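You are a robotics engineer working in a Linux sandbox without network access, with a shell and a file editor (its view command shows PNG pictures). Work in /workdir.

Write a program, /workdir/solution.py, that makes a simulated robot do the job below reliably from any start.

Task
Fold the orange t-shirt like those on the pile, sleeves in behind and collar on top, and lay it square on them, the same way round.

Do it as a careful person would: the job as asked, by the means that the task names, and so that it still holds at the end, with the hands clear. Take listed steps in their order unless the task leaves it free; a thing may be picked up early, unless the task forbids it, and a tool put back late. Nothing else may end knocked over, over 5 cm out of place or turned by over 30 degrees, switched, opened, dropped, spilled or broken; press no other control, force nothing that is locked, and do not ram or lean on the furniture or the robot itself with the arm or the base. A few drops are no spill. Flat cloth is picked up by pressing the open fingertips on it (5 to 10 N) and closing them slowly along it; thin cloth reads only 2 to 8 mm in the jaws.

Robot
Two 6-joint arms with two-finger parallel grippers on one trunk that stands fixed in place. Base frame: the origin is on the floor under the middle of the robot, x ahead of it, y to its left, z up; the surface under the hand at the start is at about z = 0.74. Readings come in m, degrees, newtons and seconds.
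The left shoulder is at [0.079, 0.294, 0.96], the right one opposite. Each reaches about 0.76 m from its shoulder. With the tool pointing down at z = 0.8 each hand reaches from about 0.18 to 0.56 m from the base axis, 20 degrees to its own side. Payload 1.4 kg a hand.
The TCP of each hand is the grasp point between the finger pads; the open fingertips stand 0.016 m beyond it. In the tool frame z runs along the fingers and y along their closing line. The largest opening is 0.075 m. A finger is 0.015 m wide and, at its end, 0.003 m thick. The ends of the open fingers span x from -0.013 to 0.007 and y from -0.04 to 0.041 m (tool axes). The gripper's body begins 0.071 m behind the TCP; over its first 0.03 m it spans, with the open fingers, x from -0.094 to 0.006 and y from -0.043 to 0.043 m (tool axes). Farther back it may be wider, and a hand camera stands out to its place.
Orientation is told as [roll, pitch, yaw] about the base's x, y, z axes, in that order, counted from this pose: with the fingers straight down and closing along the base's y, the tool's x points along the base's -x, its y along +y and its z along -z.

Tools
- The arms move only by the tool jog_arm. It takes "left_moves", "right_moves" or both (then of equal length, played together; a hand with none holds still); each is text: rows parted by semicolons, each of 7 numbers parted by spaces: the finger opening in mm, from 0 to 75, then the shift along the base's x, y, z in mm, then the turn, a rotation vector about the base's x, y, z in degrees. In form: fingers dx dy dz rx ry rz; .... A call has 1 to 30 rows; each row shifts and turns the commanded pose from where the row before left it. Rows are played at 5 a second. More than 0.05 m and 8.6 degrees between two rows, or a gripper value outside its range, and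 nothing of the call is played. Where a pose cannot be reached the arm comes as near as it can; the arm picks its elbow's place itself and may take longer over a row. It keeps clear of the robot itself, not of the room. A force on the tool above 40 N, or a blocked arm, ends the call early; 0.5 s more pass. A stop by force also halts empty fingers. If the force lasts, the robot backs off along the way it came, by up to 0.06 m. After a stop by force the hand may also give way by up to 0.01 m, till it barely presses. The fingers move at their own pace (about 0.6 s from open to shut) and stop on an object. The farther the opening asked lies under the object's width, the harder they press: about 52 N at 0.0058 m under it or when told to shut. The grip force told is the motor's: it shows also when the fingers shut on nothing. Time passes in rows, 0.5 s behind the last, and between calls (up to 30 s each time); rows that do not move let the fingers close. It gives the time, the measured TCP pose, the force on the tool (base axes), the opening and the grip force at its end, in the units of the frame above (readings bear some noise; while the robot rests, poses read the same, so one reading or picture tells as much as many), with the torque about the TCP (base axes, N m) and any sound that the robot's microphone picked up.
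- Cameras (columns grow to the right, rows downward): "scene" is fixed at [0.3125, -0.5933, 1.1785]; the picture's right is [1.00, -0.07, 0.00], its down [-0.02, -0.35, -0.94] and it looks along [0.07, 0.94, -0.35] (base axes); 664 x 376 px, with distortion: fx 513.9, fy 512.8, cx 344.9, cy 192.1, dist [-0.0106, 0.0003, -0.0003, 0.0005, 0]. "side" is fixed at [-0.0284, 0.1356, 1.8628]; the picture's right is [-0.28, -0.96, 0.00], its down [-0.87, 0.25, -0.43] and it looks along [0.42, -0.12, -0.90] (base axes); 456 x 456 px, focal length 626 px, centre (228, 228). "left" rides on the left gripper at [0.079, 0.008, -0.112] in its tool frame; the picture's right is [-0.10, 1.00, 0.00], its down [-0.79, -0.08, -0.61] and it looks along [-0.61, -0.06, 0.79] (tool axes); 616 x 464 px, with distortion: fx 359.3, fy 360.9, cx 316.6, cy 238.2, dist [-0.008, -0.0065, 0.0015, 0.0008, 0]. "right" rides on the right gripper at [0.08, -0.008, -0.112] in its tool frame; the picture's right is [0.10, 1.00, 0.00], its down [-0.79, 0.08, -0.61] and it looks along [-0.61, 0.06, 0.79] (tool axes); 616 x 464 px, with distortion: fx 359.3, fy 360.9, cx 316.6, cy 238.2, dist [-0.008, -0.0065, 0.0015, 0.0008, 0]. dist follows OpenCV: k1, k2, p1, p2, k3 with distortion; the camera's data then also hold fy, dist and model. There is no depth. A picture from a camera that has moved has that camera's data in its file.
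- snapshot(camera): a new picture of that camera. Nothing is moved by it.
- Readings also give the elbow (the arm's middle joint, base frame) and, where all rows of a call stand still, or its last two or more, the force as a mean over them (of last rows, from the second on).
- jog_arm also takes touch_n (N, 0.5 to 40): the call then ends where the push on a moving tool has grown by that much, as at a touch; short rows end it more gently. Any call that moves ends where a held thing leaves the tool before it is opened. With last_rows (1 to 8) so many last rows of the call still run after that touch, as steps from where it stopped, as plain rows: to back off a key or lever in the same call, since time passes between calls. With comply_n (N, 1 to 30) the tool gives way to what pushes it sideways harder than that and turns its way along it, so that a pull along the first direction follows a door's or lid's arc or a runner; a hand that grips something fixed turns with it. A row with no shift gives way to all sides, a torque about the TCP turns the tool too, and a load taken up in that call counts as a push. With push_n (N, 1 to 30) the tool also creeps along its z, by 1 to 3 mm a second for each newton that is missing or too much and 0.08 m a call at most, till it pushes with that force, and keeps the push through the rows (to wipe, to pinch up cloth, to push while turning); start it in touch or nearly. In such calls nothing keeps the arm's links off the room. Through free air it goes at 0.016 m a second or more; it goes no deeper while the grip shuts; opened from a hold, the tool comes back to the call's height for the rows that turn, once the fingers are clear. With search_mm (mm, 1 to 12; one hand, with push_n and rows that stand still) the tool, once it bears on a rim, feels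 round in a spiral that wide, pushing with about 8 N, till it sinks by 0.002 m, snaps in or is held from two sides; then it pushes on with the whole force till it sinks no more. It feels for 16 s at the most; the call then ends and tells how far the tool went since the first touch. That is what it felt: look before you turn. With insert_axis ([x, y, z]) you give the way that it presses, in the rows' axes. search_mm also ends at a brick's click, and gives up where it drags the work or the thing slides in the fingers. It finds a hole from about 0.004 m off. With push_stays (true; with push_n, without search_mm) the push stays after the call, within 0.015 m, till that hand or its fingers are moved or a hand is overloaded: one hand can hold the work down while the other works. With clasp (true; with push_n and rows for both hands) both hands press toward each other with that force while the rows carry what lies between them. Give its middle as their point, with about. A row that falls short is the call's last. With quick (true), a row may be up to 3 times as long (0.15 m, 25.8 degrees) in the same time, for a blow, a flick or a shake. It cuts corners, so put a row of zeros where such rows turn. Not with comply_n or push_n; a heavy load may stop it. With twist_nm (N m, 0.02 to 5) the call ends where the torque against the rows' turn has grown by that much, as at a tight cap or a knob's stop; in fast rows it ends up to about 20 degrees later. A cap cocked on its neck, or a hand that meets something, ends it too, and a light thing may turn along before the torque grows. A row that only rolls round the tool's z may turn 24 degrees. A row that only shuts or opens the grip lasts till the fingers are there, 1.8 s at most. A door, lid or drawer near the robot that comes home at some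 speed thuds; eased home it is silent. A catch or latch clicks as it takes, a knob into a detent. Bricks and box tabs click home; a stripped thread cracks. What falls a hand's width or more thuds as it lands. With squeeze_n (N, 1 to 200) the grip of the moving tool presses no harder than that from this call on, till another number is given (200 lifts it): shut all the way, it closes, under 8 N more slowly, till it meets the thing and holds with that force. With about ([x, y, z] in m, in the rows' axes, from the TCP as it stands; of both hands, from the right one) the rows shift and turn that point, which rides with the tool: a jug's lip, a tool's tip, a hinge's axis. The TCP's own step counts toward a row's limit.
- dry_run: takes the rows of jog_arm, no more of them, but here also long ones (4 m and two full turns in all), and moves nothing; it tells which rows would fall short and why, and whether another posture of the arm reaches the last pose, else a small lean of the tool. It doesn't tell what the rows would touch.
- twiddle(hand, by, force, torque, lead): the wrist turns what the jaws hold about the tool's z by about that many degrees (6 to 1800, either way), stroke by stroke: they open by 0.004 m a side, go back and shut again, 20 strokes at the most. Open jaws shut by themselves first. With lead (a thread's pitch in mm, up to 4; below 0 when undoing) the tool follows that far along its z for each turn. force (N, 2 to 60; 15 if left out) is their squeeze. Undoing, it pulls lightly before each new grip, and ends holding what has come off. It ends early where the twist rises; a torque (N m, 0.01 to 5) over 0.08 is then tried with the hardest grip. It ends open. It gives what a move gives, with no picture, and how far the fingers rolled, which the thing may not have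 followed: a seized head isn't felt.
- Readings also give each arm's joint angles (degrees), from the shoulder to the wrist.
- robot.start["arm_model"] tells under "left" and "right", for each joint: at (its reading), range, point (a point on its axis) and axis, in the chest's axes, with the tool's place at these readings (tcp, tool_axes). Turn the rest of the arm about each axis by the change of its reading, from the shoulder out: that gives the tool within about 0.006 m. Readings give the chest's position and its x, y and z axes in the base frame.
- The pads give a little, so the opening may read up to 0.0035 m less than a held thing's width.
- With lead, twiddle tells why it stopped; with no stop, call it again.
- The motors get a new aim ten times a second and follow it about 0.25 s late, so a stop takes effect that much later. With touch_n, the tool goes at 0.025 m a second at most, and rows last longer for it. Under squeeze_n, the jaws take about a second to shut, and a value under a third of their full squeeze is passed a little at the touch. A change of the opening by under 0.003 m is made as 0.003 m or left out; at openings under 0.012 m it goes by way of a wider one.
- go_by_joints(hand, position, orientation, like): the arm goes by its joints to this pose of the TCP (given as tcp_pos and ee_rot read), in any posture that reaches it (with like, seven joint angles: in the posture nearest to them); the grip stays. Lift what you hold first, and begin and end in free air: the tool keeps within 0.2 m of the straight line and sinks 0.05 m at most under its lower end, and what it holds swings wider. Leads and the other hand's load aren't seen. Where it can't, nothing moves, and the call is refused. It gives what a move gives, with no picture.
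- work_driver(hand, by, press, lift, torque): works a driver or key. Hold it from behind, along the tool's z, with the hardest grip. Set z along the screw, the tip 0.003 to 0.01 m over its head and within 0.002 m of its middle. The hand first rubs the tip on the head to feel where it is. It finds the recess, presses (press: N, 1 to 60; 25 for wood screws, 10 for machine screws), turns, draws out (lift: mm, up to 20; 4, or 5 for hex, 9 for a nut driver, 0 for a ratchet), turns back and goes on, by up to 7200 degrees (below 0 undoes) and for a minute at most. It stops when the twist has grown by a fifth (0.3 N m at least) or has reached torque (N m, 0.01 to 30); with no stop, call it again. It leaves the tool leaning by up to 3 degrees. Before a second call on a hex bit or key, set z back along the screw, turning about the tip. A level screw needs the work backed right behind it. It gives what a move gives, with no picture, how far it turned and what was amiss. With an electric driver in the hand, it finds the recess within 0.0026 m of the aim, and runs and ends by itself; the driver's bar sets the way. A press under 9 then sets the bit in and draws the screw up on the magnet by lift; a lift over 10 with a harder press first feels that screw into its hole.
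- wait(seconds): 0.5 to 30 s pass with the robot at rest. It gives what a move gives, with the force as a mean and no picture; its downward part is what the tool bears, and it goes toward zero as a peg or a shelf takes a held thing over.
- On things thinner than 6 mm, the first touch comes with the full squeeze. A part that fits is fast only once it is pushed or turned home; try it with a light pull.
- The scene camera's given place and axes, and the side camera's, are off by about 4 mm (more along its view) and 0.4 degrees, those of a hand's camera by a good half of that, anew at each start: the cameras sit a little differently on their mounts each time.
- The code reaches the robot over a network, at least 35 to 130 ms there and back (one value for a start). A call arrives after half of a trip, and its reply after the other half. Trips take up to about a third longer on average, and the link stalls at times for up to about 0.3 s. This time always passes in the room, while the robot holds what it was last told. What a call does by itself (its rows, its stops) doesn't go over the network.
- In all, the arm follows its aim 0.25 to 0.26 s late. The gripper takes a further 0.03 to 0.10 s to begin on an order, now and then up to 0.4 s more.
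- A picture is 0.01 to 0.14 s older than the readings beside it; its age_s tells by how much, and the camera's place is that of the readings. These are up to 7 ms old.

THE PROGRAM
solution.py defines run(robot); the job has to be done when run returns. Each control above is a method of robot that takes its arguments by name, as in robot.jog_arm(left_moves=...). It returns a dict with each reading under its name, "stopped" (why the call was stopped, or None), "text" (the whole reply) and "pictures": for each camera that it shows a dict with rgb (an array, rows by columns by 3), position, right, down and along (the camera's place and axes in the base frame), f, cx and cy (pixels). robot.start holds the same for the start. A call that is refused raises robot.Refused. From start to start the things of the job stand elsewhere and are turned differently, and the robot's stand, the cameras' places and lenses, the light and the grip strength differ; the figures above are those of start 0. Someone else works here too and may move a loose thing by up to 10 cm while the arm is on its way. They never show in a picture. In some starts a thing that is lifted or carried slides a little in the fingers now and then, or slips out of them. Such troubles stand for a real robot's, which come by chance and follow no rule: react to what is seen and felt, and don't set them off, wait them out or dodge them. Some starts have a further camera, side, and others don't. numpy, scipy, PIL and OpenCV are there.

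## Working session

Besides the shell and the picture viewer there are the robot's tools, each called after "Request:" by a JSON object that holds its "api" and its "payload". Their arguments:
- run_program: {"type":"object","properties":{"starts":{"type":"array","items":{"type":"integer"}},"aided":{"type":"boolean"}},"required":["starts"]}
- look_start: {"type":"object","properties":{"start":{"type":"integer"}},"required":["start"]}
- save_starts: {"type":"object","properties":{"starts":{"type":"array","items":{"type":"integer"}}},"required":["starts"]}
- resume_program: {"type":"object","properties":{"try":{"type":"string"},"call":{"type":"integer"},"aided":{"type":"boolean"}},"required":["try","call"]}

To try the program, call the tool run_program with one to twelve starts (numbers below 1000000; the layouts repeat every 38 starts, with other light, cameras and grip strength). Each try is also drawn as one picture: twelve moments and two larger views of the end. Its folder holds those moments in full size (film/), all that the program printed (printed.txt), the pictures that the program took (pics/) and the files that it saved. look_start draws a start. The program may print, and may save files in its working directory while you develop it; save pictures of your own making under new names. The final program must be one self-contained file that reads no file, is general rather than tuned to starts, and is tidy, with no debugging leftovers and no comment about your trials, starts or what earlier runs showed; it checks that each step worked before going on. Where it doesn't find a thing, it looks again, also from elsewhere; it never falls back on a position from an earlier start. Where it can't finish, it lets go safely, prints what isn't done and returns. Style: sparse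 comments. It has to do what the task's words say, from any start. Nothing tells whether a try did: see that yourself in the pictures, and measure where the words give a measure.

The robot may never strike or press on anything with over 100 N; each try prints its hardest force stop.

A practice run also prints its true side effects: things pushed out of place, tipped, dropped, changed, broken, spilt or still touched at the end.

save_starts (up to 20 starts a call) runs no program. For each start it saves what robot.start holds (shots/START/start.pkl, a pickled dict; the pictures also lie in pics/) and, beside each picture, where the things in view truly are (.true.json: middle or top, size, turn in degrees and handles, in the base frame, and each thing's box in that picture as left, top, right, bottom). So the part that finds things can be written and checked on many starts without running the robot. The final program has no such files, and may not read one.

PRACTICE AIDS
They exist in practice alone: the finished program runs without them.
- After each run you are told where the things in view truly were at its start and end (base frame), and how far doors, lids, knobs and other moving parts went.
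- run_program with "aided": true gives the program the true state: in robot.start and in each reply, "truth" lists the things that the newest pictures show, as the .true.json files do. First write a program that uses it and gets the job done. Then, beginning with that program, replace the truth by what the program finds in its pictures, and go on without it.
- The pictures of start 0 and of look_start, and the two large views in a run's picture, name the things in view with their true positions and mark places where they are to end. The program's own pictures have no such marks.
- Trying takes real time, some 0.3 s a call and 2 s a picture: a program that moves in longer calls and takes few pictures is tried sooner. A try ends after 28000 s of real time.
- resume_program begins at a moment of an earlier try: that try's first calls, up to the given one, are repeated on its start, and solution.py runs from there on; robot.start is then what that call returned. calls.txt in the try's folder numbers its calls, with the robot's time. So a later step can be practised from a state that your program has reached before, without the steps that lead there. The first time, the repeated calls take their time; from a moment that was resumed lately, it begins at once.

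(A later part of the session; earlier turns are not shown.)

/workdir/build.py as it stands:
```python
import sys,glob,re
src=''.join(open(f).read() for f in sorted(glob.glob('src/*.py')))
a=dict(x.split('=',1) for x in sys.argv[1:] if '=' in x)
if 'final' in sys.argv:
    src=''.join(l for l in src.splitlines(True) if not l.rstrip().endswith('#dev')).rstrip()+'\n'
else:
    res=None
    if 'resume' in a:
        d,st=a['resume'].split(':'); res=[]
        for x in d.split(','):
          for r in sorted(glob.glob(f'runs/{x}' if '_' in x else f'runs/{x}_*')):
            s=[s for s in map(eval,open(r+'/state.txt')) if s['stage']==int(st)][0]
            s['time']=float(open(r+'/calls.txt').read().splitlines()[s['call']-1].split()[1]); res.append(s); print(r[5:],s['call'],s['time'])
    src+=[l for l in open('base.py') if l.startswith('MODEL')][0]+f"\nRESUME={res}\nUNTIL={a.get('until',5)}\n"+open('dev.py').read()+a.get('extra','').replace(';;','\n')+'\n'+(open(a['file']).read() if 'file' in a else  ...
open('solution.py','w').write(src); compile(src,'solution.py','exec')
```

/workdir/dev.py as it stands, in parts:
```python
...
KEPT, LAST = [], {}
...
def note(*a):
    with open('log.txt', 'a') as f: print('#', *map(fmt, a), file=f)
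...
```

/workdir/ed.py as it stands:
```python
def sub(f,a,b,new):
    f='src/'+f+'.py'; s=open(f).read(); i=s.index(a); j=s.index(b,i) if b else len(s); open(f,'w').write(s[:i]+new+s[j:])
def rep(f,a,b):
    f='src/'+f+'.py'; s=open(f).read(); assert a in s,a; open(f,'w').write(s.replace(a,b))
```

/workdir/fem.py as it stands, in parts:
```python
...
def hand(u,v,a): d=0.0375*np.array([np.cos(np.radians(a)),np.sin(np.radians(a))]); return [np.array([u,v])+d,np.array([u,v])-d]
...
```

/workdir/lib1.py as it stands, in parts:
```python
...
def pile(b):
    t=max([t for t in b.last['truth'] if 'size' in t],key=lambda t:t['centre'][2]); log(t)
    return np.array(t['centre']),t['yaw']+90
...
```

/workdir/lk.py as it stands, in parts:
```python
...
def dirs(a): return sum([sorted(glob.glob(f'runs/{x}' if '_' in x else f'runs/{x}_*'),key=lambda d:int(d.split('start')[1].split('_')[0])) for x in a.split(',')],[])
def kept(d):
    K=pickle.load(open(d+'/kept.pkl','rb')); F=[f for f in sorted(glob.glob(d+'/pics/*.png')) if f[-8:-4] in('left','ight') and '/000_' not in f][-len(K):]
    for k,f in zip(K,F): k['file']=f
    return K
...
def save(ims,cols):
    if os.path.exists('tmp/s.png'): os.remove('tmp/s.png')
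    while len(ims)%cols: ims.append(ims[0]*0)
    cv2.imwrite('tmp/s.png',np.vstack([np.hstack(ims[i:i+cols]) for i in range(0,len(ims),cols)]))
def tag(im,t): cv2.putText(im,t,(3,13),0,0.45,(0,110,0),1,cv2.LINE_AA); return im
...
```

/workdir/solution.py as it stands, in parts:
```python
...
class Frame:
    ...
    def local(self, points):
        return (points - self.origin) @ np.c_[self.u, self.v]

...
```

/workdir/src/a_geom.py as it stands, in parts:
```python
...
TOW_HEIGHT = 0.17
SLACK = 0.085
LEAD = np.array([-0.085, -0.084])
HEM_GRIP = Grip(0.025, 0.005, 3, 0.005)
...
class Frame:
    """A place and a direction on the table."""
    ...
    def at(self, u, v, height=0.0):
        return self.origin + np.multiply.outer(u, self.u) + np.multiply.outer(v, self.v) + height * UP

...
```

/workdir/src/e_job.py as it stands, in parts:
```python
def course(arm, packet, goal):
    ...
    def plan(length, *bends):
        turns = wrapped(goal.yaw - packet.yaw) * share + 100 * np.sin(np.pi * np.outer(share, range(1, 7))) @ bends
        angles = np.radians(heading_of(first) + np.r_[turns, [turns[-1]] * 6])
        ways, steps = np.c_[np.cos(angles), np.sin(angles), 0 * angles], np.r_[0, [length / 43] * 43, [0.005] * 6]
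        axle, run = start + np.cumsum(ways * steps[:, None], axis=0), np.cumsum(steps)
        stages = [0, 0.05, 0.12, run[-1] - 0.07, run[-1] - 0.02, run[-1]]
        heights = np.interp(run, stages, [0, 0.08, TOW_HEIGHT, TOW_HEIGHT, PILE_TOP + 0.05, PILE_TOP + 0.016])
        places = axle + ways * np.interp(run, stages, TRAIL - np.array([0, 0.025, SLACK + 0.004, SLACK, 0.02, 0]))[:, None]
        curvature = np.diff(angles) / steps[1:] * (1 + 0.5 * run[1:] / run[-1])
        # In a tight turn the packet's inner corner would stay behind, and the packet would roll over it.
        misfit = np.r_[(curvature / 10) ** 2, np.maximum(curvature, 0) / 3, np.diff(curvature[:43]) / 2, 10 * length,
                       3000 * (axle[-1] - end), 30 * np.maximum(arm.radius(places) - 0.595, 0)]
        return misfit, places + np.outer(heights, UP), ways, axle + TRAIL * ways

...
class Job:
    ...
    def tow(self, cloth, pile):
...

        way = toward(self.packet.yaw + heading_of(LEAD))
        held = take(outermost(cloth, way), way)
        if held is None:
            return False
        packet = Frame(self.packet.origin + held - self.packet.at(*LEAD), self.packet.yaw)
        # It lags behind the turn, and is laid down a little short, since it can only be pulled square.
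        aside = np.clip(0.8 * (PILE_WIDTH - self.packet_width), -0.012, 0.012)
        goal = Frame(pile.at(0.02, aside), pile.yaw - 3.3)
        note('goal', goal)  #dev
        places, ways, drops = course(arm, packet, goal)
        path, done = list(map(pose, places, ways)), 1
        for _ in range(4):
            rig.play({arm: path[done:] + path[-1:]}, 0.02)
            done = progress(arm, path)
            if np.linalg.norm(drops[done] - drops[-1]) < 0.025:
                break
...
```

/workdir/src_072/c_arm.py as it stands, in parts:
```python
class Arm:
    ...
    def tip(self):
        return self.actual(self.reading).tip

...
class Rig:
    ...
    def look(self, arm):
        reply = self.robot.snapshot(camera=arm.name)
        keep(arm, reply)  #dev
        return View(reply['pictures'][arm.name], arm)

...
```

Request:
{"api": "run_program", "payload": {"starts": [17111,17100,17108,17106,17137,17101,17113,17124,17109,17135,17127,17107], "aided": true}}

```text
start 17111: the program ran to its end; ended at 287 s after 175 calls; force stops 0; side effects: none; picture: runs/080_start17111/film.png
truly, at the start (base frame, m): orange t-shirt middle [0.531, 0.111, 0.742], its own corners (two of the hem, then the upper outer ends) [[0.354, -0.113, 0.742], [0.263, 0.207, 0.742], [0.572, 0.385, 0.743], [0.71, -0.1, 0.743]], the middle of its top edge [0.726, 0.167, 0.742], 100% lying open; folded orange t-shirt middle [0.474, -0.379, 0.771], turned -112.0 degrees; folded orange t-shirt middle [0.483, -0.375, 0.75], turned -114.0 degrees
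truly, at the end (base frame, m): orange t-shirt middle [0.458, -0.371, 0.793], its own corners (two of the hem, then the upper outer ends) [[0.555, -0.386, 0.79], [0.537, -0.408, 0.79], [0.489, -0.361, 0.786], [0.457, -0.377, 0.793]], the middle of its top edge [0.557, -0.418, 0.787], 29% lying open; folded orange t-shirt middle [0.477, -0.381, 0.771], turned -112.0 degrees; folded orange t-shirt middle [0.486, -0.377, 0.75], turned -114.0 degrees

start 17100: the program ran to its end; ended at 272 s after 174 calls; force stops 0; side effects: none; picture: runs/080_start17100/film.png
truly, at the start (base frame, m): orange t-shirt middle [0.538, 0.072, 0.742], its own corners (two of the hem, then the upper outer ends) [[0.327, -0.12, 0.742], [0.289, 0.211, 0.742], [0.624, 0.335, 0.743], [0.68, -0.166, 0.743]], the middle of its top edge [0.74, 0.094, 0.742], 100% lying open; folded orange t-shirt middle [0.42, -0.393, 0.771], turned -118.0 degrees; folded orange t-shirt middle [0.428, -0.39, 0.75], turned -120.0 degrees
truly, at the end (base frame, m): orange t-shirt middle [0.407, -0.39, 0.795], its own corners (two of the hem, then the upper outer ends) [[0.501, -0.421, 0.791], [0.476, -0.452, 0.79], [0.421, -0.389, 0.786], [0.423, -0.412, 0.809]], the middle of its top edge [0.505, -0.438, 0.786], 27% lying open; folded orange t-shirt middle [0.421, -0.394, 0.771], turned -117.0 degrees; folded orange t-shirt middle [0.429, -0.39, 0.75], turned -120.0 degrees

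start 17108: the program ran to its end; ended at 275 s after 176 calls; force stops 0; side effects: none; picture: runs/080_start17108/film.png
truly, at the start (base frame, m): orange t-shirt middle [0.487, 0.027, 0.742], its own corners (two of the hem, then the upper outer ends) [[0.33, -0.211, 0.742], [0.211, 0.1, 0.742], [0.503, 0.303, 0.743], [0.684, -0.168, 0.743]], the middle of its top edge [0.676, 0.1, 0.742], 100% lying open; folded orange t-shirt middle [0.48, -0.455, 0.771], turned -118.0 degrees; folded orange t-shirt middle [0.489, -0.451, 0.75], turned -121.0 degrees
truly, at the end (base frame, m): orange t-shirt middle [0.47, -0.451, 0.793], its own corners (two of the hem, then the upper outer ends) [[0.562, -0.471, 0.791], [0.544, -0.509, 0.792], [0.491, -0.456, 0.787], [0.49, -0.495, 0.795]], the middle of its top edge [0.569, -0.509, 0.783], 29% lying open; folded orange t-shirt middle [0.481, -0.455, 0.771], turned -118.0 degrees; folded orange t-shirt middle [0.49, -0.452, 0.75], turned -121.0 degrees

start 17106: the program ran to its end; ended at 293 s after 179 calls; force stops 0; side effects: none; picture: runs/080_start17106/film.png
truly, at the start (base frame, m): orange t-shirt middle [0.546, -0.097, 0.742], its own corners (two of the hem, then the upper outer ends) [[0.371, -0.323, 0.742], [0.277, -0.003, 0.742], [0.584, 0.177, 0.743], [0.728, -0.307, 0.743]], the middle of its top edge [0.74, -0.04, 0.742], 100% lying open
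truly, at the end (base frame, m): orange t-shirt middle [0.507, -0.568, 0.793], its own corners (two of the hem, then the upper outer ends) [[0.609, -0.592, 0.791], [0.587, -0.627, 0.79], [0.55, -0.554, 0.79], [0.502, -0.579, 0.791]], the middle of its top edge [0.603, -0.615, 0.79], 29% lying open; folded orange t-shirt middle [0.515, -0.571, 0.771], turned -114.0 degrees; folded orange t-shirt middle [0.524, -0.566, 0.75], turned -116.0 degrees

start 17137: the program ran to its end; ended at 293 s after 190 calls; force stops 0; side effects: none; picture: runs/080_start17137/film.png
truly, at the start (base frame, m): orange t-shirt middle [0.55, 0.126, 0.742], its own corners (two of the hem, then the upper outer ends) [[0.345, -0.072, 0.742], [0.297, 0.257, 0.742], [0.627, 0.392, 0.743], [0.7, -0.107, 0.743]], the middle of its top edge [0.751, 0.155, 0.742], 100% lying open; folded orange t-shirt middle [0.452, -0.298, 0.771], turned -99.0 degrees; folded orange t-shirt middle [0.462, -0.301, 0.75], turned -101.0 degrees
truly, at the end (base frame, m): orange t-shirt middle [0.445, -0.3, 0.793], its own corners (two of the hem, then the upper outer ends) [[0.536, -0.305, 0.791], [0.535, -0.328, 0.791], [0.471, -0.28, 0.798], [0.454, -0.309, 0.8]], the middle of its top edge [0.554, -0.317, 0.785], 28% lying open; folded orange t-shirt middle [0.453, -0.298, 0.771], turned -99.0 degrees; folded orange t-shirt middle [0.463, -0.301, 0.75], turned -101.0 degrees

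start 17101: the program ran to its end; ended at 286 s after 189 calls; force stops 0; side effects: none; picture: runs/080_start17101/film.png
truly, at the start (base frame, m): orange t-shirt middle [0.514, 0.113, 0.742], its own corners (two of the hem, then the upper outer ends) [[0.315, -0.091, 0.742], [0.257, 0.237, 0.742], [0.584, 0.382, 0.743], [0.671, -0.116, 0.743]], the middle of its top edge [0.714, 0.148, 0.742], 100% lying open; folded orange t-shirt middle [0.421, -0.3, 0.771], turned -105.0 degrees; folded orange t-shirt middle [0.431, -0.3, 0.75], turned -108.0 degrees
truly, at the end (base frame, m): orange t-shirt middle [0.416, -0.305, 0.793], its own corners (two of the hem, then the upper outer ends) [[0.489, -0.32, 0.79], [0.475, -0.343, 0.79], [0.451, -0.274, 0.79], [0.433, -0.337, 0.795]], the middle of its top edge [0.539, -0.329, 0.779], 30% lying open; folded orange t-shirt middle [0.423, -0.3, 0.771], turned -105.0 degrees; folded orange t-shirt middle [0.432, -0.3, 0.75], turned -107.0 degrees

start 17113: the program ran to its end; ended at 290 s after 195 calls; force stops 0; side effects: none; picture: runs/080_start17113/film.png
truly, at the start (base frame, m): orange t-shirt middle [0.474, 0.11, 0.742], its own corners (two of the hem, then the upper outer ends) [[0.248, -0.064, 0.742], [0.237, 0.269, 0.742], [0.581, 0.366, 0.743], [0.597, -0.138, 0.743]], the middle of its top edge [0.677, 0.117, 0.742], 100% lying open; folded orange t-shirt middle [0.47, -0.344, 0.771], turned -79.0 degrees; folded orange t-shirt middle [0.481, -0.332, 0.75], turned -82.0 degrees
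truly, at the end (base frame, m): orange t-shirt middle [0.457, -0.346, 0.794], its own corners (two of the hem, then the upper outer ends) [[0.554, -0.307, 0.791], [0.552, -0.333, 0.79], [0.451, -0.304, 0.79], [0.483, -0.373, 0.795]], the middle of its top edge [0.562, -0.325, 0.792], 27% lying open; folded orange t-shirt middle [0.471, -0.345, 0.771], turned -79.0 degrees; folded orange t-shirt middle [0.481, -0.332, 0.75], turned -82.0 degrees

start 17124: the program ran to its end; ended at 279 s after 179 calls; force stops 0; side effects: none; picture: runs/080_start17124/film.png
truly, at the start (base frame, m): orange t-shirt middle [0.531, -0.07, 0.742], its own corners (two of the hem, then the upper outer ends) [[0.321, -0.263, 0.742], [0.281, 0.067, 0.742], [0.615, 0.194, 0.743], [0.675, -0.307, 0.743]], the middle of its top edge [0.732, -0.046, 0.742], 100% lying open; folded orange t-shirt middle [0.447, -0.489, 0.771], turned -109.0 degrees; folded orange t-shirt middle [0.456, -0.487, 0.75], turned -111.0 degrees
truly, at the end (base frame, m): orange t-shirt middle [0.437, -0.48, 0.793], its own corners (two of the hem, then the upper outer ends) [[0.542, -0.486, 0.791], [0.527, -0.526, 0.791], [0.473, -0.467, 0.786], [0.458, -0.507, 0.794]], the middle of its top edge [0.535, -0.519, 0.792], 29% lying open; folded orange t-shirt middle [0.458, -0.492, 0.771], turned -109.0 degrees; folded orange t-shirt middle [0.467, -0.489, 0.75], turned -112.0 degrees

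start 17109: the program ran to its end; ended at 268 s after 177 calls; force stops 0; side effects: none; picture: runs/080_start17109/film.png
truly, at the start (base frame, m): orange t-shirt middle [0.513, -0.02, 0.742], its own corners (two of the hem, then the upper outer ends) [[0.257, -0.146, 0.742], [0.312, 0.183, 0.742], [0.668, 0.21, 0.743], [0.584, -0.288, 0.743]], the middle of its top edge [0.713, -0.054, 0.742], 100% lying open; folded orange t-shirt middle [0.421, -0.48, 0.771], turned -71.0 degrees; folded orange t-shirt middle [0.429, -0.47, 0.75], turned -74.0 degrees
truly, at the end (base frame, m): orange t-shirt middle [0.401, -0.488, 0.794], its own corners (two of the hem, then the upper outer ends) [[0.476, -0.449, 0.79], [0.491, -0.485, 0.791], [0.412, -0.478, 0.786], [0.409, -0.487, 0.798]], the middle of its top edge [0.513, -0.444, 0.783], 30% lying open; folded orange t-shirt middle [0.424, -0.479, 0.771], turned -71.0 degrees; folded orange t-shirt middle [0.432, -0.469, 0.75], turned -74.0 degrees

start 17135: the program ran to its end; ended at 269 s after 182 calls; force stops 0; side effects: none; picture: runs/080_start17135/film.png
truly, at the start (base frame, m): orange t-shirt middle [0.441, 0.021, 0.742], its own corners (two of the hem, then the upper outer ends) [[0.221, -0.16, 0.742], [0.199, 0.173, 0.742], [0.539, 0.281, 0.743], [0.572, -0.223, 0.743]], the middle of its top edge [0.643, 0.034, 0.742], 100% lying open; folded orange t-shirt middle [0.351, -0.38, 0.771], turned -62.0 degrees; folded orange t-shirt middle [0.357, -0.375, 0.75], turned -64.0 degrees
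truly, at the end (base frame, m): orange t-shirt middle [0.338, -0.387, 0.793], its own corners (two of the hem, then the upper outer ends) [[0.417, -0.33, 0.791], [0.428, -0.363, 0.79], [0.362, -0.415, 0.791], [0.378, -0.401, 0.798]], the middle of its top edge [0.429, -0.328, 0.788], 27% lying open; folded orange t-shirt middle [0.351, -0.38, 0.771], turned -62.0 degrees; folded orange t-shirt middle [0.357, -0.375, 0.75], turned -64.0 degrees

start 17127: the program ran to its end; ended at 272 s after 178 calls; force stops 0; side effects: none; picture: runs/080_start17127/film.png
truly, at the start (base frame, m): orange t-shirt middle [0.435, -0.018, 0.742], its own corners (two of the hem, then the upper outer ends) [[0.243, -0.228, 0.742], [0.174, 0.097, 0.742], [0.495, 0.253, 0.743], [0.599, -0.241, 0.743]], the middle of its top edge [0.633, 0.024, 0.742], 100% lying open; folded orange t-shirt middle [0.297, -0.485, 0.771], turned -86.0 degrees; folded orange t-shirt middle [0.309, -0.479, 0.75], turned -89.0 degrees
truly, at the end (base frame, m): orange t-shirt middle [0.288, -0.49, 0.793], its own corners (two of the hem, then the upper outer ends) [[0.384, -0.465, 0.79], [0.386, -0.503, 0.791], [0.309, -0.449, 0.79], [0.295, -0.505, 0.793]], the middle of its top edge [0.398, -0.488, 0.788], 27% lying open; folded orange t-shirt middle [0.297, -0.485, 0.771], turned -86.0 degrees; folded orange t-shirt middle [0.309, -0.479, 0.75], turned -89.0 degrees

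start 17107: the program ran to its end; ended at 285 s after 179 calls; force stops 0; side effects: none; picture: runs/080_start17107/film.png
truly, at the start (base frame, m): orange t-shirt middle [0.523, -0.089, 0.742], its own corners (two of the hem, then the upper outer ends) [[0.347, -0.314, 0.742], [0.254, 0.006, 0.742], [0.563, 0.185, 0.743], [0.703, -0.3, 0.743]], the middle of its top edge [0.718, -0.033, 0.742], 100% lying open; folded orange t-shirt middle [0.501, -0.569, 0.771], turned -75.0 degrees; folded orange t-shirt middle [0.511, -0.557, 0.75], turned -77.0 degrees
truly, at the end (base frame, m): orange t-shirt middle [0.491, -0.571, 0.793], its own corners (two of the hem, then the upper outer ends) [[0.576, -0.522, 0.79], [0.586, -0.562, 0.79], [0.494, -0.548, 0.787], [0.539, -0.585, 0.799]], the middle of its top edge [0.599, -0.552, 0.789], 29% lying open; folded orange t-shirt middle [0.501, -0.57, 0.771], turned -75.0 degrees; folded orange t-shirt middle [0.511, -0.557, 0.75], turned -77.0 degrees
```

```bash
cd /workdir; cp final_072.py solution.py; python3 z3.py 080; for d in runs/080*; do echo $d $(grep -E "^# (print|SHORT|AIM|MISS|SLIP)" $d/log.txt | cut -c3-60 | uniq | head -6); done; cat > z1.py <<'E'
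from lk import *
ims=[]
for d in dirs(sys.argv[1]):
    K=kept(d); L=[k for k in K if k['name']=='left'][-7:]
    for k in L[2:6]:
        im=cv2.imread(k['file']); ims.append(tag(cv2.resize(np.ascontiguousarray(im[200:370,240:450][::-1,::-1]),(150,125)),d[14:]))
    after=[k for k in K if k['n']>L[-1]['n']]
    for k in (after[1],after[-3] if len(after)>3 else after[-1]): ims.append(cv2.resize(np.ascontiguousarray(cv2.imread(k['file'])[0:290,150:490][::-1,::-1]),(150,125)))
save(ims,12)
E
python3 z1.py 080
```

```text
080:17100  [31. 29. 18. 15.] hem [14. 20.] neck [427. -11.] held [417. 417.] L [216. 222.]
080:17101  [56. 54. 31. 54.] hem [-11.  21.] neck [403. -34.] held [415. 415.] L [223. 231.]
080:17106  [19. 18.  9.  7.] hem [16.  5.] neck [429. -14.] held [411. 425.] L [217. 214.]
080:17107  [24. 25. 17. 15.] hem [13.  6.] neck [427. -19.] held [414. 431.] L [210. 219.]
080:17108  [26. 25. 17. 23.] hem [20.  8.] neck [430. -18.] held [408. 432.] L [221. 211.]
080:17109  [40. 39. 28. 35.] hem [13. 17.] neck [431. -24.] held [396. 424.] L [220. 233.]
080:17111  [23. 16. 17. 18.] hem [ 9. 10.] neck [424. -14.] held [413. 419.] L [209. 208.]
080:17113  [16. 15. 10.  8.] hem [5. 7.] neck [421.  -9.] held [424. 420.] L [213. 210.]
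080:17124  [15. 15. 12.  5.] hem [14.  5.] neck [428. -10.] held [411. 439.] L [203. 210.]
080:17127  [18. 14. 15. 13.] hem [9. 7.] neck [427. -11.] held [399. 432.] L [216. 216.]
080:17135  [26. 20. 16. 15.] hem [12. 17.] neck [427.  -8.] held [418. 426.] L [215. 219.]
080:17137  [20. 17. 17. 18.] hem [-3. -4.] neck [412. -24.] held [389. 414.] L [220. 215.]
[ 26.  24.  17.  19.   9.  10. 424. -16. 410. 424. 215. 217.] [11. 11.  6. 13.  8.  7.  8.  7. 10.  8.  6.  8.]
[[100.  98.  94.  95. -44.  77. -46. -78.   2. -43.  59.  85.]
 [ 95.  92.  96. 100. -56.  58. -57. -88. -16. -43.  66.  76.]]
runs/080_start17100 print 0.318 [0.014 0.011] 2.000 0.192 print 0.132 [-0.016 -0.006] -1.500 0.189
runs/080_start17101 print 0.289 [0.015 0.009] 0.000 0.196 print 0.202 [-0.008 -0.005] -1.000 0.193
runs/080_start17106 SHORT right [0.701 -0.423 0.910] 0.004 SHORT right [0.705 -0.440 0.910] 0.008 SHORT right [0.708 -0.458 0.910] 0.016 SHORT right [0.709 -0.475 0.910] 0.020 SHORT right [0.709 -0.494 0.910] 0.024 SHORT right [0.706 -0.512 0.910] 0.028
runs/080_start17107 print 0.368 [0.022 -0.025] -12.500 0.203 print 0.131 [-0.015 -0.002] -1.500 0.202
runs/080_start17108 print 0.318 [0.014 0.008] 0.000 0.198 print 0.130 [-0.012 -0.002] -1.500 0.195
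runs/080_start17109 AIM [[left 1 0.005]] SHORT right [0.668 -0.047 0.718] 0.016 SHORT right [0.663 -0.040 0.718] 0.016 print 0.355 [0.015 0.005] 0.000 0.200 print 0.112 [-0.022 -0.000] -1.000 0.195
runs/080_start17111 print 0.313 [0.006 0.001] -2.000 0.201 print 0.135 [-0.016 -0.002] -3.500 0.202
runs/080_start17113 print 0.335 [0.018 0.013] 1.000 0.185 print 0.131 [-0.013 -0.002] -0.500 0.182
runs/080_start17124 print 0.301 [0.009 0.004] -0.500 0.204 print 0.103 [-0.011 0.003] -1.000 0.198
runs/080_start17127 print 0.356 [0.010 -0.010] 1.500 0.198 print 0.141 [-0.008 -0.004] 0.500 0.193
runs/080_start17135 print 0.380 [0.023 -0.010] -1.500 0.197 print 0.126 [-0.016 0.000] -1.500 0.194
runs/080_start17137 SHORT right [0.615 0.102 0.787] 0.004 SHORT right [0.618 0.115 0.776] 0.016 SHORT right [0.620 0.128 0.765] 0.028 SHORT right [0.620 0.132 0.765] 0.028 SHORT right [0.620 0.136 0.765] 0.028 SHORT right [0.620 0.140 0.765] 0.024
```

View /workdir/tmp/s.png

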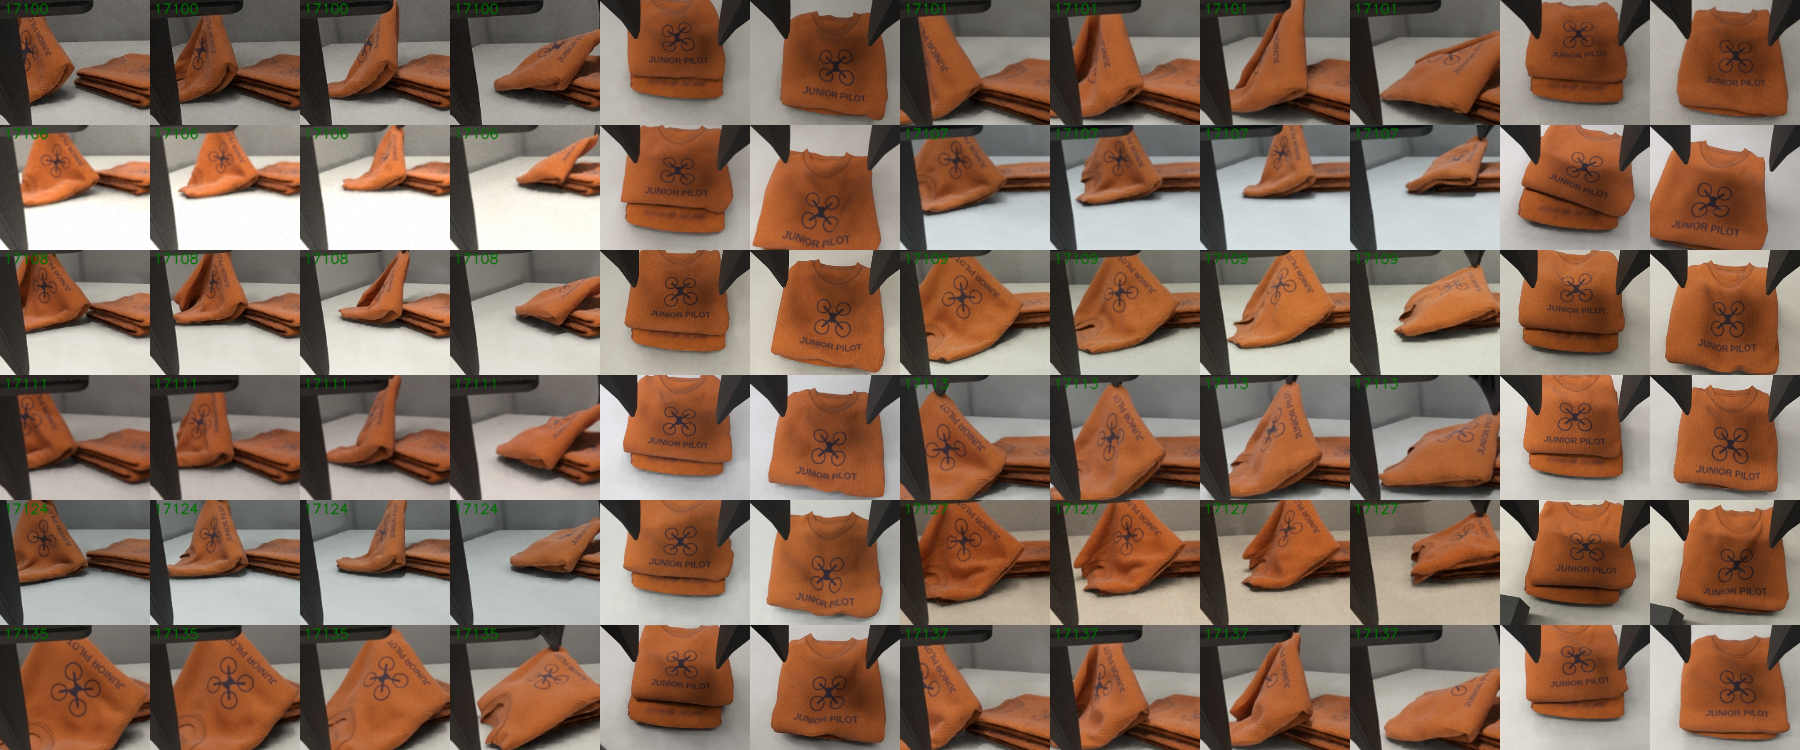

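```bash
cd /workdir; python3 - <<'E'
from ed import *
rep('e_job',"goal = Frame(pile.at(0.02, aside), pile.yaw - 3.3)","goal = Frame(pile.at(0.028, aside), pile.yaw - 3.3)")
rep('e_job',"np.array([0, 0.025, SLACK + 0.004, SLACK, 0.02, 0]))","np.array([0, 0.025, 0.089, 0.085, 0.02, 0]))")
rep('a_geom',"SLACK = 0.085\n","")
E
cp -r src src_080; cat y3.py | head -40; grep -n "" runs/080_start17101/log.txt | grep -E "bring_over|carry|held|strip|shove" | cut -c1-150 | sed -n 1,60p | tail -42
```

```text
from lk import *
import re
np.set_printoptions(precision=0,suppress=True,linewidth=220)
num=lambda s:np.array(re.findall(r'-?\d+\.?\d*',s),float)
R=[]
for d in dirs(sys.argv[1]):
    A_=open(d+'/log.txt').read().splitlines(); L=[l[2:] for l in A_ if l.startswith('#')]
    S={int(l.split()[1]):eval(l[l.index('{'):]) for l in L if l.startswith('STAGE')}
    st=[eval(l) for l in open(d+'/state.txt')][0]; sk=np.array(st['skew'])
    H=num([l for l in L if l.startswith('held')][-1]); F=Frame(np.r_[H[:2],0],H[2]); loc=lambda s,k:F.local(np.array(S[s][k]))*1000
    c=[num(l[l.index('['):]) for l in A_ if ' carry bring_over' in l][-2:]
    end=np.mean([F.local(x[:3]+x[3:6]/1000)[0] for x in c])*1000; z=np.mean([x[2]*1000+x[5]-740 for x in c])
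    held=H[3:7].reshape(2,2)[:,0].mean()*1000
    n2,n3=loc(2,'neck')[0],loc(3,'neck')[0]; c2,c3=loc(2,'centre')[0],loc(3,'centre')[0]
    h2,h3=loc(2,'own_corners')[:2,0].mean(),loc(3,'own_corners')[:2,0].mean()
    r=np.r_[n2-435,h2-(n2-435),held,n2-held,end,z,n3,n3-end,h3-h2,c3-h3,n3-h3,(F.origin[0]-st['job']['table_edge'])*1000,F.origin[0]*1000,S[3]['neck'][2]*1000-740,sk[:,0].mean()]
    R.append(r)
    if len(sys.argv)>2: print(d[5:].replace('_start',':').ljust(9),r)
R=np.array(R); print('hem corner held over end z n3 n3-end slide c3-h3 top edge x nz skew'); print(R.mean(0)); print(R.std(0).round(0))
print('corr with top',np.corrcoef(R.T)[10]*100)
39:32 44.0 play carry r [0.256 0.035 0.758] err [2 4 4] [-22   5   3] F [-4 -8  0] w 0.0021
52:46 69.7 play carry r [0.573 0.131 0.765] err [-4 -7 -2] [ 20 -39  -8] F [-6 -6  1] w 0.0025
65:61 91.0 play carry l [0.257 0.088 0.758] err [ 1 -1  1] [21  6  5] F [-2  4  1] w 0.0036
77:74 115.2 play carry l [0.576 0.010 0.765] err [-2 -1  9] [ 17 -38  -8] F [-4  2  2] w 0.0027
85:# strip <0.448 0.068 1.5> [0.429 0.165]
89:85 131.7 play shove l [0.498 0.070 0.718] err [ 0  0 27] [  0  -6 -31] F [-9  4  8] w 0.075
90:86 133.4 play shove l [0.499 0.018 0.718] err [ 3 18 29] [  2  -9 -31] F [ 2  3 12] w 0.0748
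95:# shove [0.001 -0.051 0.000] [-0.007 0.009 0.031]
99:# strip <0.461 0.020 -4.5> [0.421 0.166]
122:# held <0.253 0.039 -4.7> [[0.415 -0.058] [0.415 0.058]]
123:118 175.2 play carry r [0.269 -0.025 0.768] err [ 7  6 11] [ -7 -25  90] F [0 1 3] w 0.0036
124:118 175.2 play carry l [0.279 0.099 0.768] err [ 0 -6  4] [  5 -27 -94] F [2 0 2] w 0.0021
125:119 177.4 play bring_over r [0.249 -0.023 0.850] err [ 4 11 -2] [ -8 -25  91] F [ 0  1 -1] w 0.0241
126:119 177.4 play bring_over l [0.259 0.100 0.850] err [  4 -11  -4] [  8 -28 -96] F [ 1 -1  0] w 0.0239
129:# strip <0.329 0.026 0.0> [0.223 0.190]
134:126 188.8 play shove r [0.329 0.026 0.718] err [ 3  6 31] [ 1  1 97] F [ 0 -1 11] w 0.075
135:127 193.8 play shove r [0.381 0.006 0.718] err [-1 13 30] [ 0  1 -1] F [ 1  2 10] w 0.075
140:# shove [0.051 -0.020 0.000] [-0.001 -0.004 0.030]
```

```bash
cd /workdir; cat > x_half.py <<'E'
_carry, _bring = carry, Job.bring_over
def mark(rig, name, arms=None):
    for arm in arms or rig.arms[:1]: rig.look(arm)
    t = LAST['shirt']; note('PHASE', name, dict(hem=t['own_corners'][:2], neck=t['neck'], centre=t['centre'], r=rig.right.tip.round(4).tolist(), l=rig.left.tip.round(4).tolist()))
def carry(rig, paths):
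    if len(paths) < 2: return _carry(rig, paths)
    mark(rig, 'pinched')
    rig.play({a: p[:20] for a, p in paths.items()}); mark(rig, 'late')
    ok = _carry(rig, {a: p[20:] for a, p in paths.items()}); mark(rig, 'carried', rig.arms)
    play = rig.play
    def split(paths, step=0.045):
        rig.play = play
        play({a: p[:3] for a, p in paths.items()}, step); mark(rig, 'opened')
        play({a: p[3:] for a, p in paths.items()}, step); mark(rig, 'released')
    rig.play = split
    return ok
def bring_over(self, strip, cloth):
    t = LAST['shirt']; note('PHASE', 'flat', dict(hem=t['own_corners'][:2], neck=t['neck'], centre=t['centre'], r=[0, 0, 0], l=[0, 0, 0]))
    _bring(self, strip, cloth)
Job.bring_over = bring_over
E
python3 build.py until=3 file=x_half.py
```

```text
(no output)
```

Request:
{"api": "run_program", "payload": {"starts": [17101,17109,4568,4571,13311,17100,17113,17124,4587,4597,7626,4581], "aided": true}}

```text
start 17101: the program ran to its end; ended at 181 s after 130 calls; force stops 0; side effects: none; picture: runs/081_start17101/film.png
truly, at the start (base frame, m): orange t-shirt middle [0.514, 0.113, 0.742], its own corners (two of the hem, then the upper outer ends) [[0.315, -0.091, 0.742], [0.257, 0.237, 0.742], [0.584, 0.382, 0.743], [0.671, -0.116, 0.743]], the middle of its top edge [0.714, 0.148, 0.742], 100% lying open; folded orange t-shirt middle [0.421, -0.3, 0.771], turned -105.0 degrees; folded orange t-shirt middle [0.431, -0.3, 0.75], turned -108.0 degrees
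truly, at the end (base frame, m): orange t-shirt middle [0.352, 0.026, 0.753], its own corners (two of the hem, then the upper outer ends) [[0.269, 0.025, 0.749], [0.279, 0.049, 0.749], [0.326, 0.003, 0.748], [0.336, 0.058, 0.753]], the middle of its top edge [0.238, 0.032, 0.742], 28% lying open; folded orange t-shirt middle [0.421, -0.3, 0.771], turned -105.0 degrees; folded orange t-shirt middle [0.431, -0.3, 0.75], turned -108.0 degrees

start 17109: the program ran to its end; ended at 168 s after 119 calls; force stops 0; side effects: none; picture: runs/081_start17109/film.png
truly, at the start (base frame, m): orange t-shirt middle [0.513, -0.02, 0.742], its own corners (two of the hem, then the upper outer ends) [[0.257, -0.146, 0.742], [0.312, 0.183, 0.742], [0.668, 0.21, 0.743], [0.584, -0.288, 0.743]], the middle of its top edge [0.713, -0.054, 0.742], 100% lying open; folded orange t-shirt middle [0.421, -0.48, 0.771], turned -71.0 degrees; folded orange t-shirt middle [0.429, -0.47, 0.75], turned -74.0 degrees
truly, at the end (base frame, m): orange t-shirt middle [0.342, 0.004, 0.754], its own corners (two of the hem, then the upper outer ends) [[0.257, -0.014, 0.751], [0.255, 0.016, 0.749], [0.324, 0.007, 0.745], [0.336, 0.014, 0.762]], the middle of its top edge [0.232, -0.017, 0.743], 28% lying open; folded orange t-shirt middle [0.421, -0.48, 0.771], turned -71.0 degrees; folded orange t-shirt middle [0.429, -0.47, 0.75], turned -74.0 degrees

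start 4568: the program ran to its end; ended at 167 s after 113 calls; force stops 0; side effects: none; picture: runs/081_start4568/film.png
truly, at the start (base frame, m): orange t-shirt middle [0.487, 0.027, 0.742], its own corners (two of the hem, then the upper outer ends) [[0.33, -0.211, 0.742], [0.211, 0.1, 0.742], [0.503, 0.303, 0.743], [0.684, -0.168, 0.743]], the middle of its top edge [0.676, 0.1, 0.742], 100% lying open; folded orange t-shirt middle [0.48, -0.455, 0.771], turned -118.0 degrees; folded orange t-shirt middle [0.489, -0.451, 0.75], turned -121.0 degrees
truly, at the end (base frame, m): orange t-shirt middle [0.323, 0.006, 0.753], its own corners (two of the hem, then the upper outer ends) [[0.235, -0.022, 0.749], [0.234, 0.013, 0.749], [0.302, 0.02, 0.747], [0.298, 0.045, 0.755]], the middle of its top edge [0.214, 0.0, 0.745], 27% lying open; folded orange t-shirt middle [0.48, -0.455, 0.771], turned -118.0 degrees; folded orange t-shirt middle [0.489, -0.451, 0.75], turned -121.0 degrees

start 4571: the program ran to its end; ended at 167 s after 121 calls; force stops 0; side effects: none; picture: runs/081_start4571/film.png
truly, at the start (base frame, m): orange t-shirt middle [0.531, 0.111, 0.742], its own corners (two of the hem, then the upper outer ends) [[0.354, -0.113, 0.742], [0.263, 0.207, 0.742], [0.572, 0.385, 0.743], [0.71, -0.1, 0.743]], the middle of its top edge [0.726, 0.167, 0.742], 100% lying open; folded orange t-shirt middle [0.474, -0.379, 0.771], turned -112.0 degrees; folded orange t-shirt middle [0.483, -0.375, 0.75], turned -114.0 degrees
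truly, at the end (base frame, m): orange t-shirt middle [0.34, 0.003, 0.754], its own corners (two of the hem, then the upper outer ends) [[0.252, -0.006, 0.75], [0.257, 0.017, 0.755], [0.362, 0.032, 0.749], [0.304, 0.046, 0.761]], the middle of its top edge [0.229, 0.007, 0.742], 27% lying open; folded orange t-shirt middle [0.474, -0.379, 0.771], turned -112.0 degrees; folded orange t-shirt middle [0.483, -0.375, 0.75], turned -114.0 degrees

start 13311: the program ran to its end; ended at 167 s after 118 calls; force stops 0; side effects: none; picture: runs/081_start13311/film.png
truly, at the start (base frame, m): orange t-shirt middle [0.531, 0.111, 0.742], its own corners (two of the hem, then the upper outer ends) [[0.354, -0.113, 0.742], [0.263, 0.207, 0.742], [0.572, 0.385, 0.743], [0.71, -0.101, 0.743]], the middle of its top edge [0.726, 0.166, 0.742], 100% lying open; folded orange t-shirt middle [0.474, -0.38, 0.771], turned -112.0 degrees; folded orange t-shirt middle [0.483, -0.376, 0.75], turned -115.0 degrees
truly, at the end (base frame, m): orange t-shirt middle [0.321, -0.001, 0.754], its own corners (two of the hem, then the upper outer ends) [[0.22, -0.01, 0.75], [0.227, 0.015, 0.754], [0.312, -0.048, 0.748], [0.288, 0.044, 0.753]], the middle of its top edge [0.214, -0.009, 0.754], 25% lying open; folded orange t-shirt middle [0.474, -0.38, 0.771], turned -112.0 degrees; folded orange t-shirt middle [0.483, -0.376, 0.75], turned -115.0 degrees

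start 17100: the program ran to its end; ended at 168 s after 117 calls; force stops 0; side effects: none; picture: runs/081_start17100/film.png
truly, at the start (base frame, m): orange t-shirt middle [0.538, 0.072, 0.742], its own corners (two of the hem, then the upper outer ends) [[0.327, -0.12, 0.742], [0.289, 0.211, 0.742], [0.624, 0.335, 0.743], [0.68, -0.166, 0.743]], the middle of its top edge [0.74, 0.094, 0.742], 100% lying open; folded orange t-shirt middle [0.42, -0.393, 0.771], turned -118.0 degrees; folded orange t-shirt middle [0.428, -0.39, 0.75], turned -120.0 degrees
truly, at the end (base frame, m): orange t-shirt middle [0.331, -0.009, 0.754], its own corners (two of the hem, then the upper outer ends) [[0.24, 0.005, 0.753], [0.25, 0.03, 0.748], [0.346, 0.053, 0.749], [0.303, 0.027, 0.759]], the middle of its top edge [0.216, -0.025, 0.749], 29% lying open; folded orange t-shirt middle [0.42, -0.393, 0.771], turned -118.0 degrees; folded orange t-shirt middle [0.428, -0.39, 0.75], turned -120.0 degrees

start 17113: the program ran to its end; ended at 183 s after 130 calls; force stops 0; side effects: none; picture: runs/081_start17113/film.png
truly, at the start (base frame, m): orange t-shirt middle [0.474, 0.11, 0.742], its own corners (two of the hem, then the upper outer ends) [[0.248, -0.064, 0.742], [0.237, 0.269, 0.742], [0.581, 0.366, 0.743], [0.597, -0.138, 0.743]], the middle of its top edge [0.677, 0.117, 0.742], 100% lying open; folded orange t-shirt middle [0.47, -0.344, 0.771], turned -79.0 degrees; folded orange t-shirt middle [0.481, -0.332, 0.75], turned -82.0 degrees
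truly, at the end (base frame, m): orange t-shirt middle [0.335, 0.013, 0.755], its own corners (two of the hem, then the upper outer ends) [[0.249, -0.004, 0.752], [0.254, 0.016, 0.752], [0.303, -0.028, 0.748], [0.299, 0.07, 0.756]], the middle of its top edge [0.221, 0.019, 0.742], 25% lying open; folded orange t-shirt middle [0.47, -0.344, 0.771], turned -79.0 degrees; folded orange t-shirt middle [0.481, -0.332, 0.75], turned -82.0 degrees

start 17124: the program ran to its end; ended at 170 s after 119 calls; force stops 0; side effects: none; picture: runs/081_start17124/film.png
truly, at the start (base frame, m): orange t-shirt middle [0.531, -0.07, 0.742], its own corners (two of the hem, then the upper outer ends) [[0.321, -0.263, 0.742], [0.281, 0.067, 0.742], [0.615, 0.194, 0.743], [0.675, -0.307, 0.743]], the middle of its top edge [0.732, -0.046, 0.742], 100% lying open; folded orange t-shirt middle [0.447, -0.489, 0.771], turned -109.0 degrees; folded orange t-shirt middle [0.456, -0.487, 0.75], turned -111.0 degrees
truly, at the end (base frame, m): orange t-shirt middle [0.332, 0.003, 0.754], its own corners (two of the hem, then the upper outer ends) [[0.243, -0.027, 0.749], [0.247, 0.012, 0.749], [0.327, -0.009, 0.745], [0.326, 0.016, 0.75]], the middle of its top edge [0.222, 0.008, 0.744], 27% lying open; folded orange t-shirt middle [0.447, -0.489, 0.771], turned -109.0 degrees; folded orange t-shirt middle [0.456, -0.487, 0.75], turned -111.0 degrees

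start 4587: the program ran to its end; ended at 176 s after 120 calls; force stops 0; side effects: none; picture: runs/081_start4587/film.png
truly, at the start (base frame, m): orange t-shirt middle [0.435, -0.018, 0.742], its own corners (two of the hem, then the upper outer ends) [[0.243, -0.228, 0.742], [0.174, 0.097, 0.742], [0.495, 0.253, 0.743], [0.599, -0.241, 0.743]], the middle of its top edge [0.633, 0.024, 0.742], 100% lying open; folded orange t-shirt middle [0.297, -0.485, 0.771], turned -86.0 degrees; folded orange t-shirt middle [0.309, -0.479, 0.75], turned -89.0 degrees
truly, at the end (base frame, m): orange t-shirt middle [0.328, 0.009, 0.754], its own corners (two of the hem, then the upper outer ends) [[0.235, -0.016, 0.75], [0.239, 0.018, 0.749], [0.315, 0.003, 0.747], [0.309, 0.059, 0.758]], the middle of its top edge [0.221, 0.012, 0.748], 26% lying open; folded orange t-shirt middle [0.297, -0.485, 0.771], turned -86.0 degrees; folded orange t-shirt middle [0.309, -0.479, 0.75], turned -89.0 degrees

start 4597: the program ran to its end; ended at 184 s after 124 calls; force stops 0; side effects: none; picture: runs/081_start4597/film.png
truly, at the start (base frame, m): orange t-shirt middle [0.55, 0.126, 0.742], its own corners (two of the hem, then the upper outer ends) [[0.345, -0.072, 0.742], [0.297, 0.257, 0.742], [0.627, 0.392, 0.743], [0.7, -0.107, 0.743]], the middle of its top edge [0.751, 0.155, 0.742], 100% lying open; folded orange t-shirt middle [0.452, -0.298, 0.771], turned -99.0 degrees; folded orange t-shirt middle [0.462, -0.302, 0.75], turned -101.0 degrees
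truly, at the end (base frame, m): orange t-shirt middle [0.366, 0.045, 0.754], its own corners (two of the hem, then the upper outer ends) [[0.278, 0.047, 0.751], [0.279, 0.07, 0.752], [0.362, 0.047, 0.745], [0.37, 0.07, 0.756]], the middle of its top edge [0.254, 0.045, 0.74], 28% lying open; folded orange t-shirt middle [0.452, -0.298, 0.771], turned -99.0 degrees; folded orange t-shirt middle [0.462, -0.302, 0.75], turned -101.0 degrees

start 7626: the program ran to its end; ended at 171 s after 115 calls; force stops 0; side effects: none; picture: runs/081_start7626/film.png
truly, at the start (base frame, m): orange t-shirt middle [0.504, -0.06, 0.742], its own corners (two of the hem, then the upper outer ends) [[0.282, -0.238, 0.742], [0.264, 0.094, 0.742], [0.605, 0.199, 0.743], [0.632, -0.305, 0.743]], the middle of its top edge [0.707, -0.049, 0.742], 100% lying open; folded orange t-shirt middle [0.381, -0.429, 0.771], turned -83.0 degrees; folded orange t-shirt middle [0.393, -0.419, 0.75], turned -85.0 degrees
truly, at the end (base frame, m): orange t-shirt middle [0.327, -0.018, 0.753], its own corners (two of the hem, then the upper outer ends) [[0.236, -0.027, 0.749], [0.245, 0.013, 0.749], [0.309, -0.009, 0.745], [0.302, 0.022, 0.755]], the middle of its top edge [0.219, -0.012, 0.746], 27% lying open; folded orange t-shirt middle [0.381, -0.429, 0.771], turned -83.0 degrees; folded orange t-shirt middle [0.393, -0.419, 0.75], turned -85.0 degrees

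start 4581: the program ran to its end; ended at 166 s after 118 calls; force stops 0; side effects: none; picture: runs/081_start4581/film.png
truly, at the start (base frame, m): orange t-shirt middle [0.475, -0.065, 0.742], its own corners (two of the hem, then the upper outer ends) [[0.252, -0.242, 0.742], [0.236, 0.091, 0.742], [0.578, 0.193, 0.743], [0.602, -0.311, 0.743]], the middle of its top edge [0.678, -0.055, 0.742], 100% lying open; folded orange t-shirt middle [0.333, -0.47, 0.771], turned -98.0 degrees; folded orange t-shirt middle [0.343, -0.474, 0.75], turned -100.0 degrees
truly, at the end (base frame, m): orange t-shirt middle [0.319, -0.004, 0.754], its own corners (two of the hem, then the upper outer ends) [[0.227, -0.006, 0.75], [0.241, 0.007, 0.754], [0.287, -0.048, 0.748], [0.304, 0.036, 0.764]], the middle of its top edge [0.214, 0.017, 0.745], 26% lying open; folded orange t-shirt middle [0.333, -0.47, 0.771], turned -98.0 degrees; folded orange t-shirt middle [0.343, -0.474, 0.75], turned -100.0 degrees
```

```bash
cd /workdir; cp final_072.py solution.py; cat > z5.py <<'E'
from lk import *
import re
np.set_printoptions(precision=0,suppress=True,linewidth=220)
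num=lambda s:np.array(re.findall(r'-?\d+\.?\d*',s),float)
R=[]
for d in dirs(sys.argv[1]):
    L=[l[2:] for l in open(d+'/log.txt') if l.startswith('#')]
    P={l.split()[1]:eval(l[l.index('{'):]) for l in L if l.startswith('PHASE')}
    H=num([l for l in L if l.startswith('held')][-1]); F=Frame(np.r_[H[:2],0],H[2]); U=lambda p:F.local(np.array(p))[...,0].mean()*1000
    ph='flat pinched late carried opened released'.split()
    hem=[U(P[p]['hem']) for p in ph]; neck=[U(P[p]['neck']) for p in ph]; hand=[U([P[p]['r'],P[p]['l']]) for p in ph]
    sep=np.linalg.norm(np.subtract(P['carried']['r'],P['carried']['l']))*1000
    r=np.r_[hem,neck,hand[1:5],sep,P['carried']['neck'][2]*1000-740,(P['carried']['r'][2]+P['carried']['l'][2])*500-740,hem[-1]-neck[-1]]; R.append(r)
    print(d[14:].ljust(6),'hem',r[:6],'neck',r[6:12],'hand',r[12:16],'sep nz hz',r[16:19],'over %.0f'%r[19])
R=np.array(R); print(R.mean(0)); print(R.std(0).round(0))
E
python3 z5.py 081
```

```text
4568   hem [13. 38. 23.  2.  2.  0.] neck [425. 444. 131.  38.  37. -20.] hand [420. 107.  23.  12.] sep nz hz [126.  37.  33.] over 20
4571   hem [ 6. 24. 20. 12. 12. 12.] neck [418. 433. 127.  31.  25. -14.] hand [410. 106.  24.  10.] sep nz hz [125.  38.  34.] over 26
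4581   hem [18. 35. 24.  8.  8.  6.] neck [426. 440. 133.  40.  44. -15.] hand [418. 109.  24.  14.] sep nz hz [119.  43.  35.] over 21
4587   hem [13. 31. 19.  5.  5.  4.] neck [422. 435. 130.  39.  37. -12.] hand [412. 107.  24.  14.] sep nz hz [117.  26.  33.] over 16
4597   hem [17. 31. 14.  1.  0. -0.] neck [425. 441. 130.  37.  35. -24.] hand [416. 107.  25.  10.] sep nz hz [130.  33.  36.] over 24
7626   hem [ 9. 29. 22.  8.  8.  7.] neck [424. 439. 132.  24.  27. -15.] hand [417. 107.  23.  12.] sep nz hz [131.  43.  33.] over 22
13311  hem [ 8. 24.  3. -4. -5. -5.] neck [421. 434. 132.  40.  38. -15.] hand [409. 105.  23.  14.] sep nz hz [126.  26.  35.] over 10
17100  hem [13. 33. 28. 20. 20. 20.] neck [429. 439. 132.  31. -11. -12.] hand [415. 107.  22.  14.] sep nz hz [127.  37.  34.] over 32
17101  hem [12. 31. 23. 22. 21. 20.] neck [420. 435. 131.  29.   3. -15.] hand [412. 107.  24.   9.] sep nz hz [117.  50.  35.] over 35
17109  hem [16. 35. 23. 15. 15. 14.] neck [428. 441. 138.  32.  -9. -11.] hand [414. 107.  26.  12.] sep nz hz [139.  46.  36.] over 26
17113  hem [ 4. 22.  7. -1. -1. -2.] neck [415. 432. 133.  56.  55. -34.] hand [410. 107.  27.  12.] sep nz hz [110.  38.  36.] over 32
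17124  hem [21. 42. 18. 16. 15. 14.] neck [431. 447. 133.  47.  45.  -9.] hand [425. 110.  26.  15.] sep nz hz [124.  31.  35.] over 23
[ 13.  31.  19.   9.   8.   7. 424. 438. 132.  37.  27. -16. 415. 107.  24.  12. 124.  37.  35.  24.]
[ 5.  6.  7.  8.  8.  8.  5.  4.  2.  8. 21.  6.  5.  1.  1.  2.  7.  7.  1.  7.]
```

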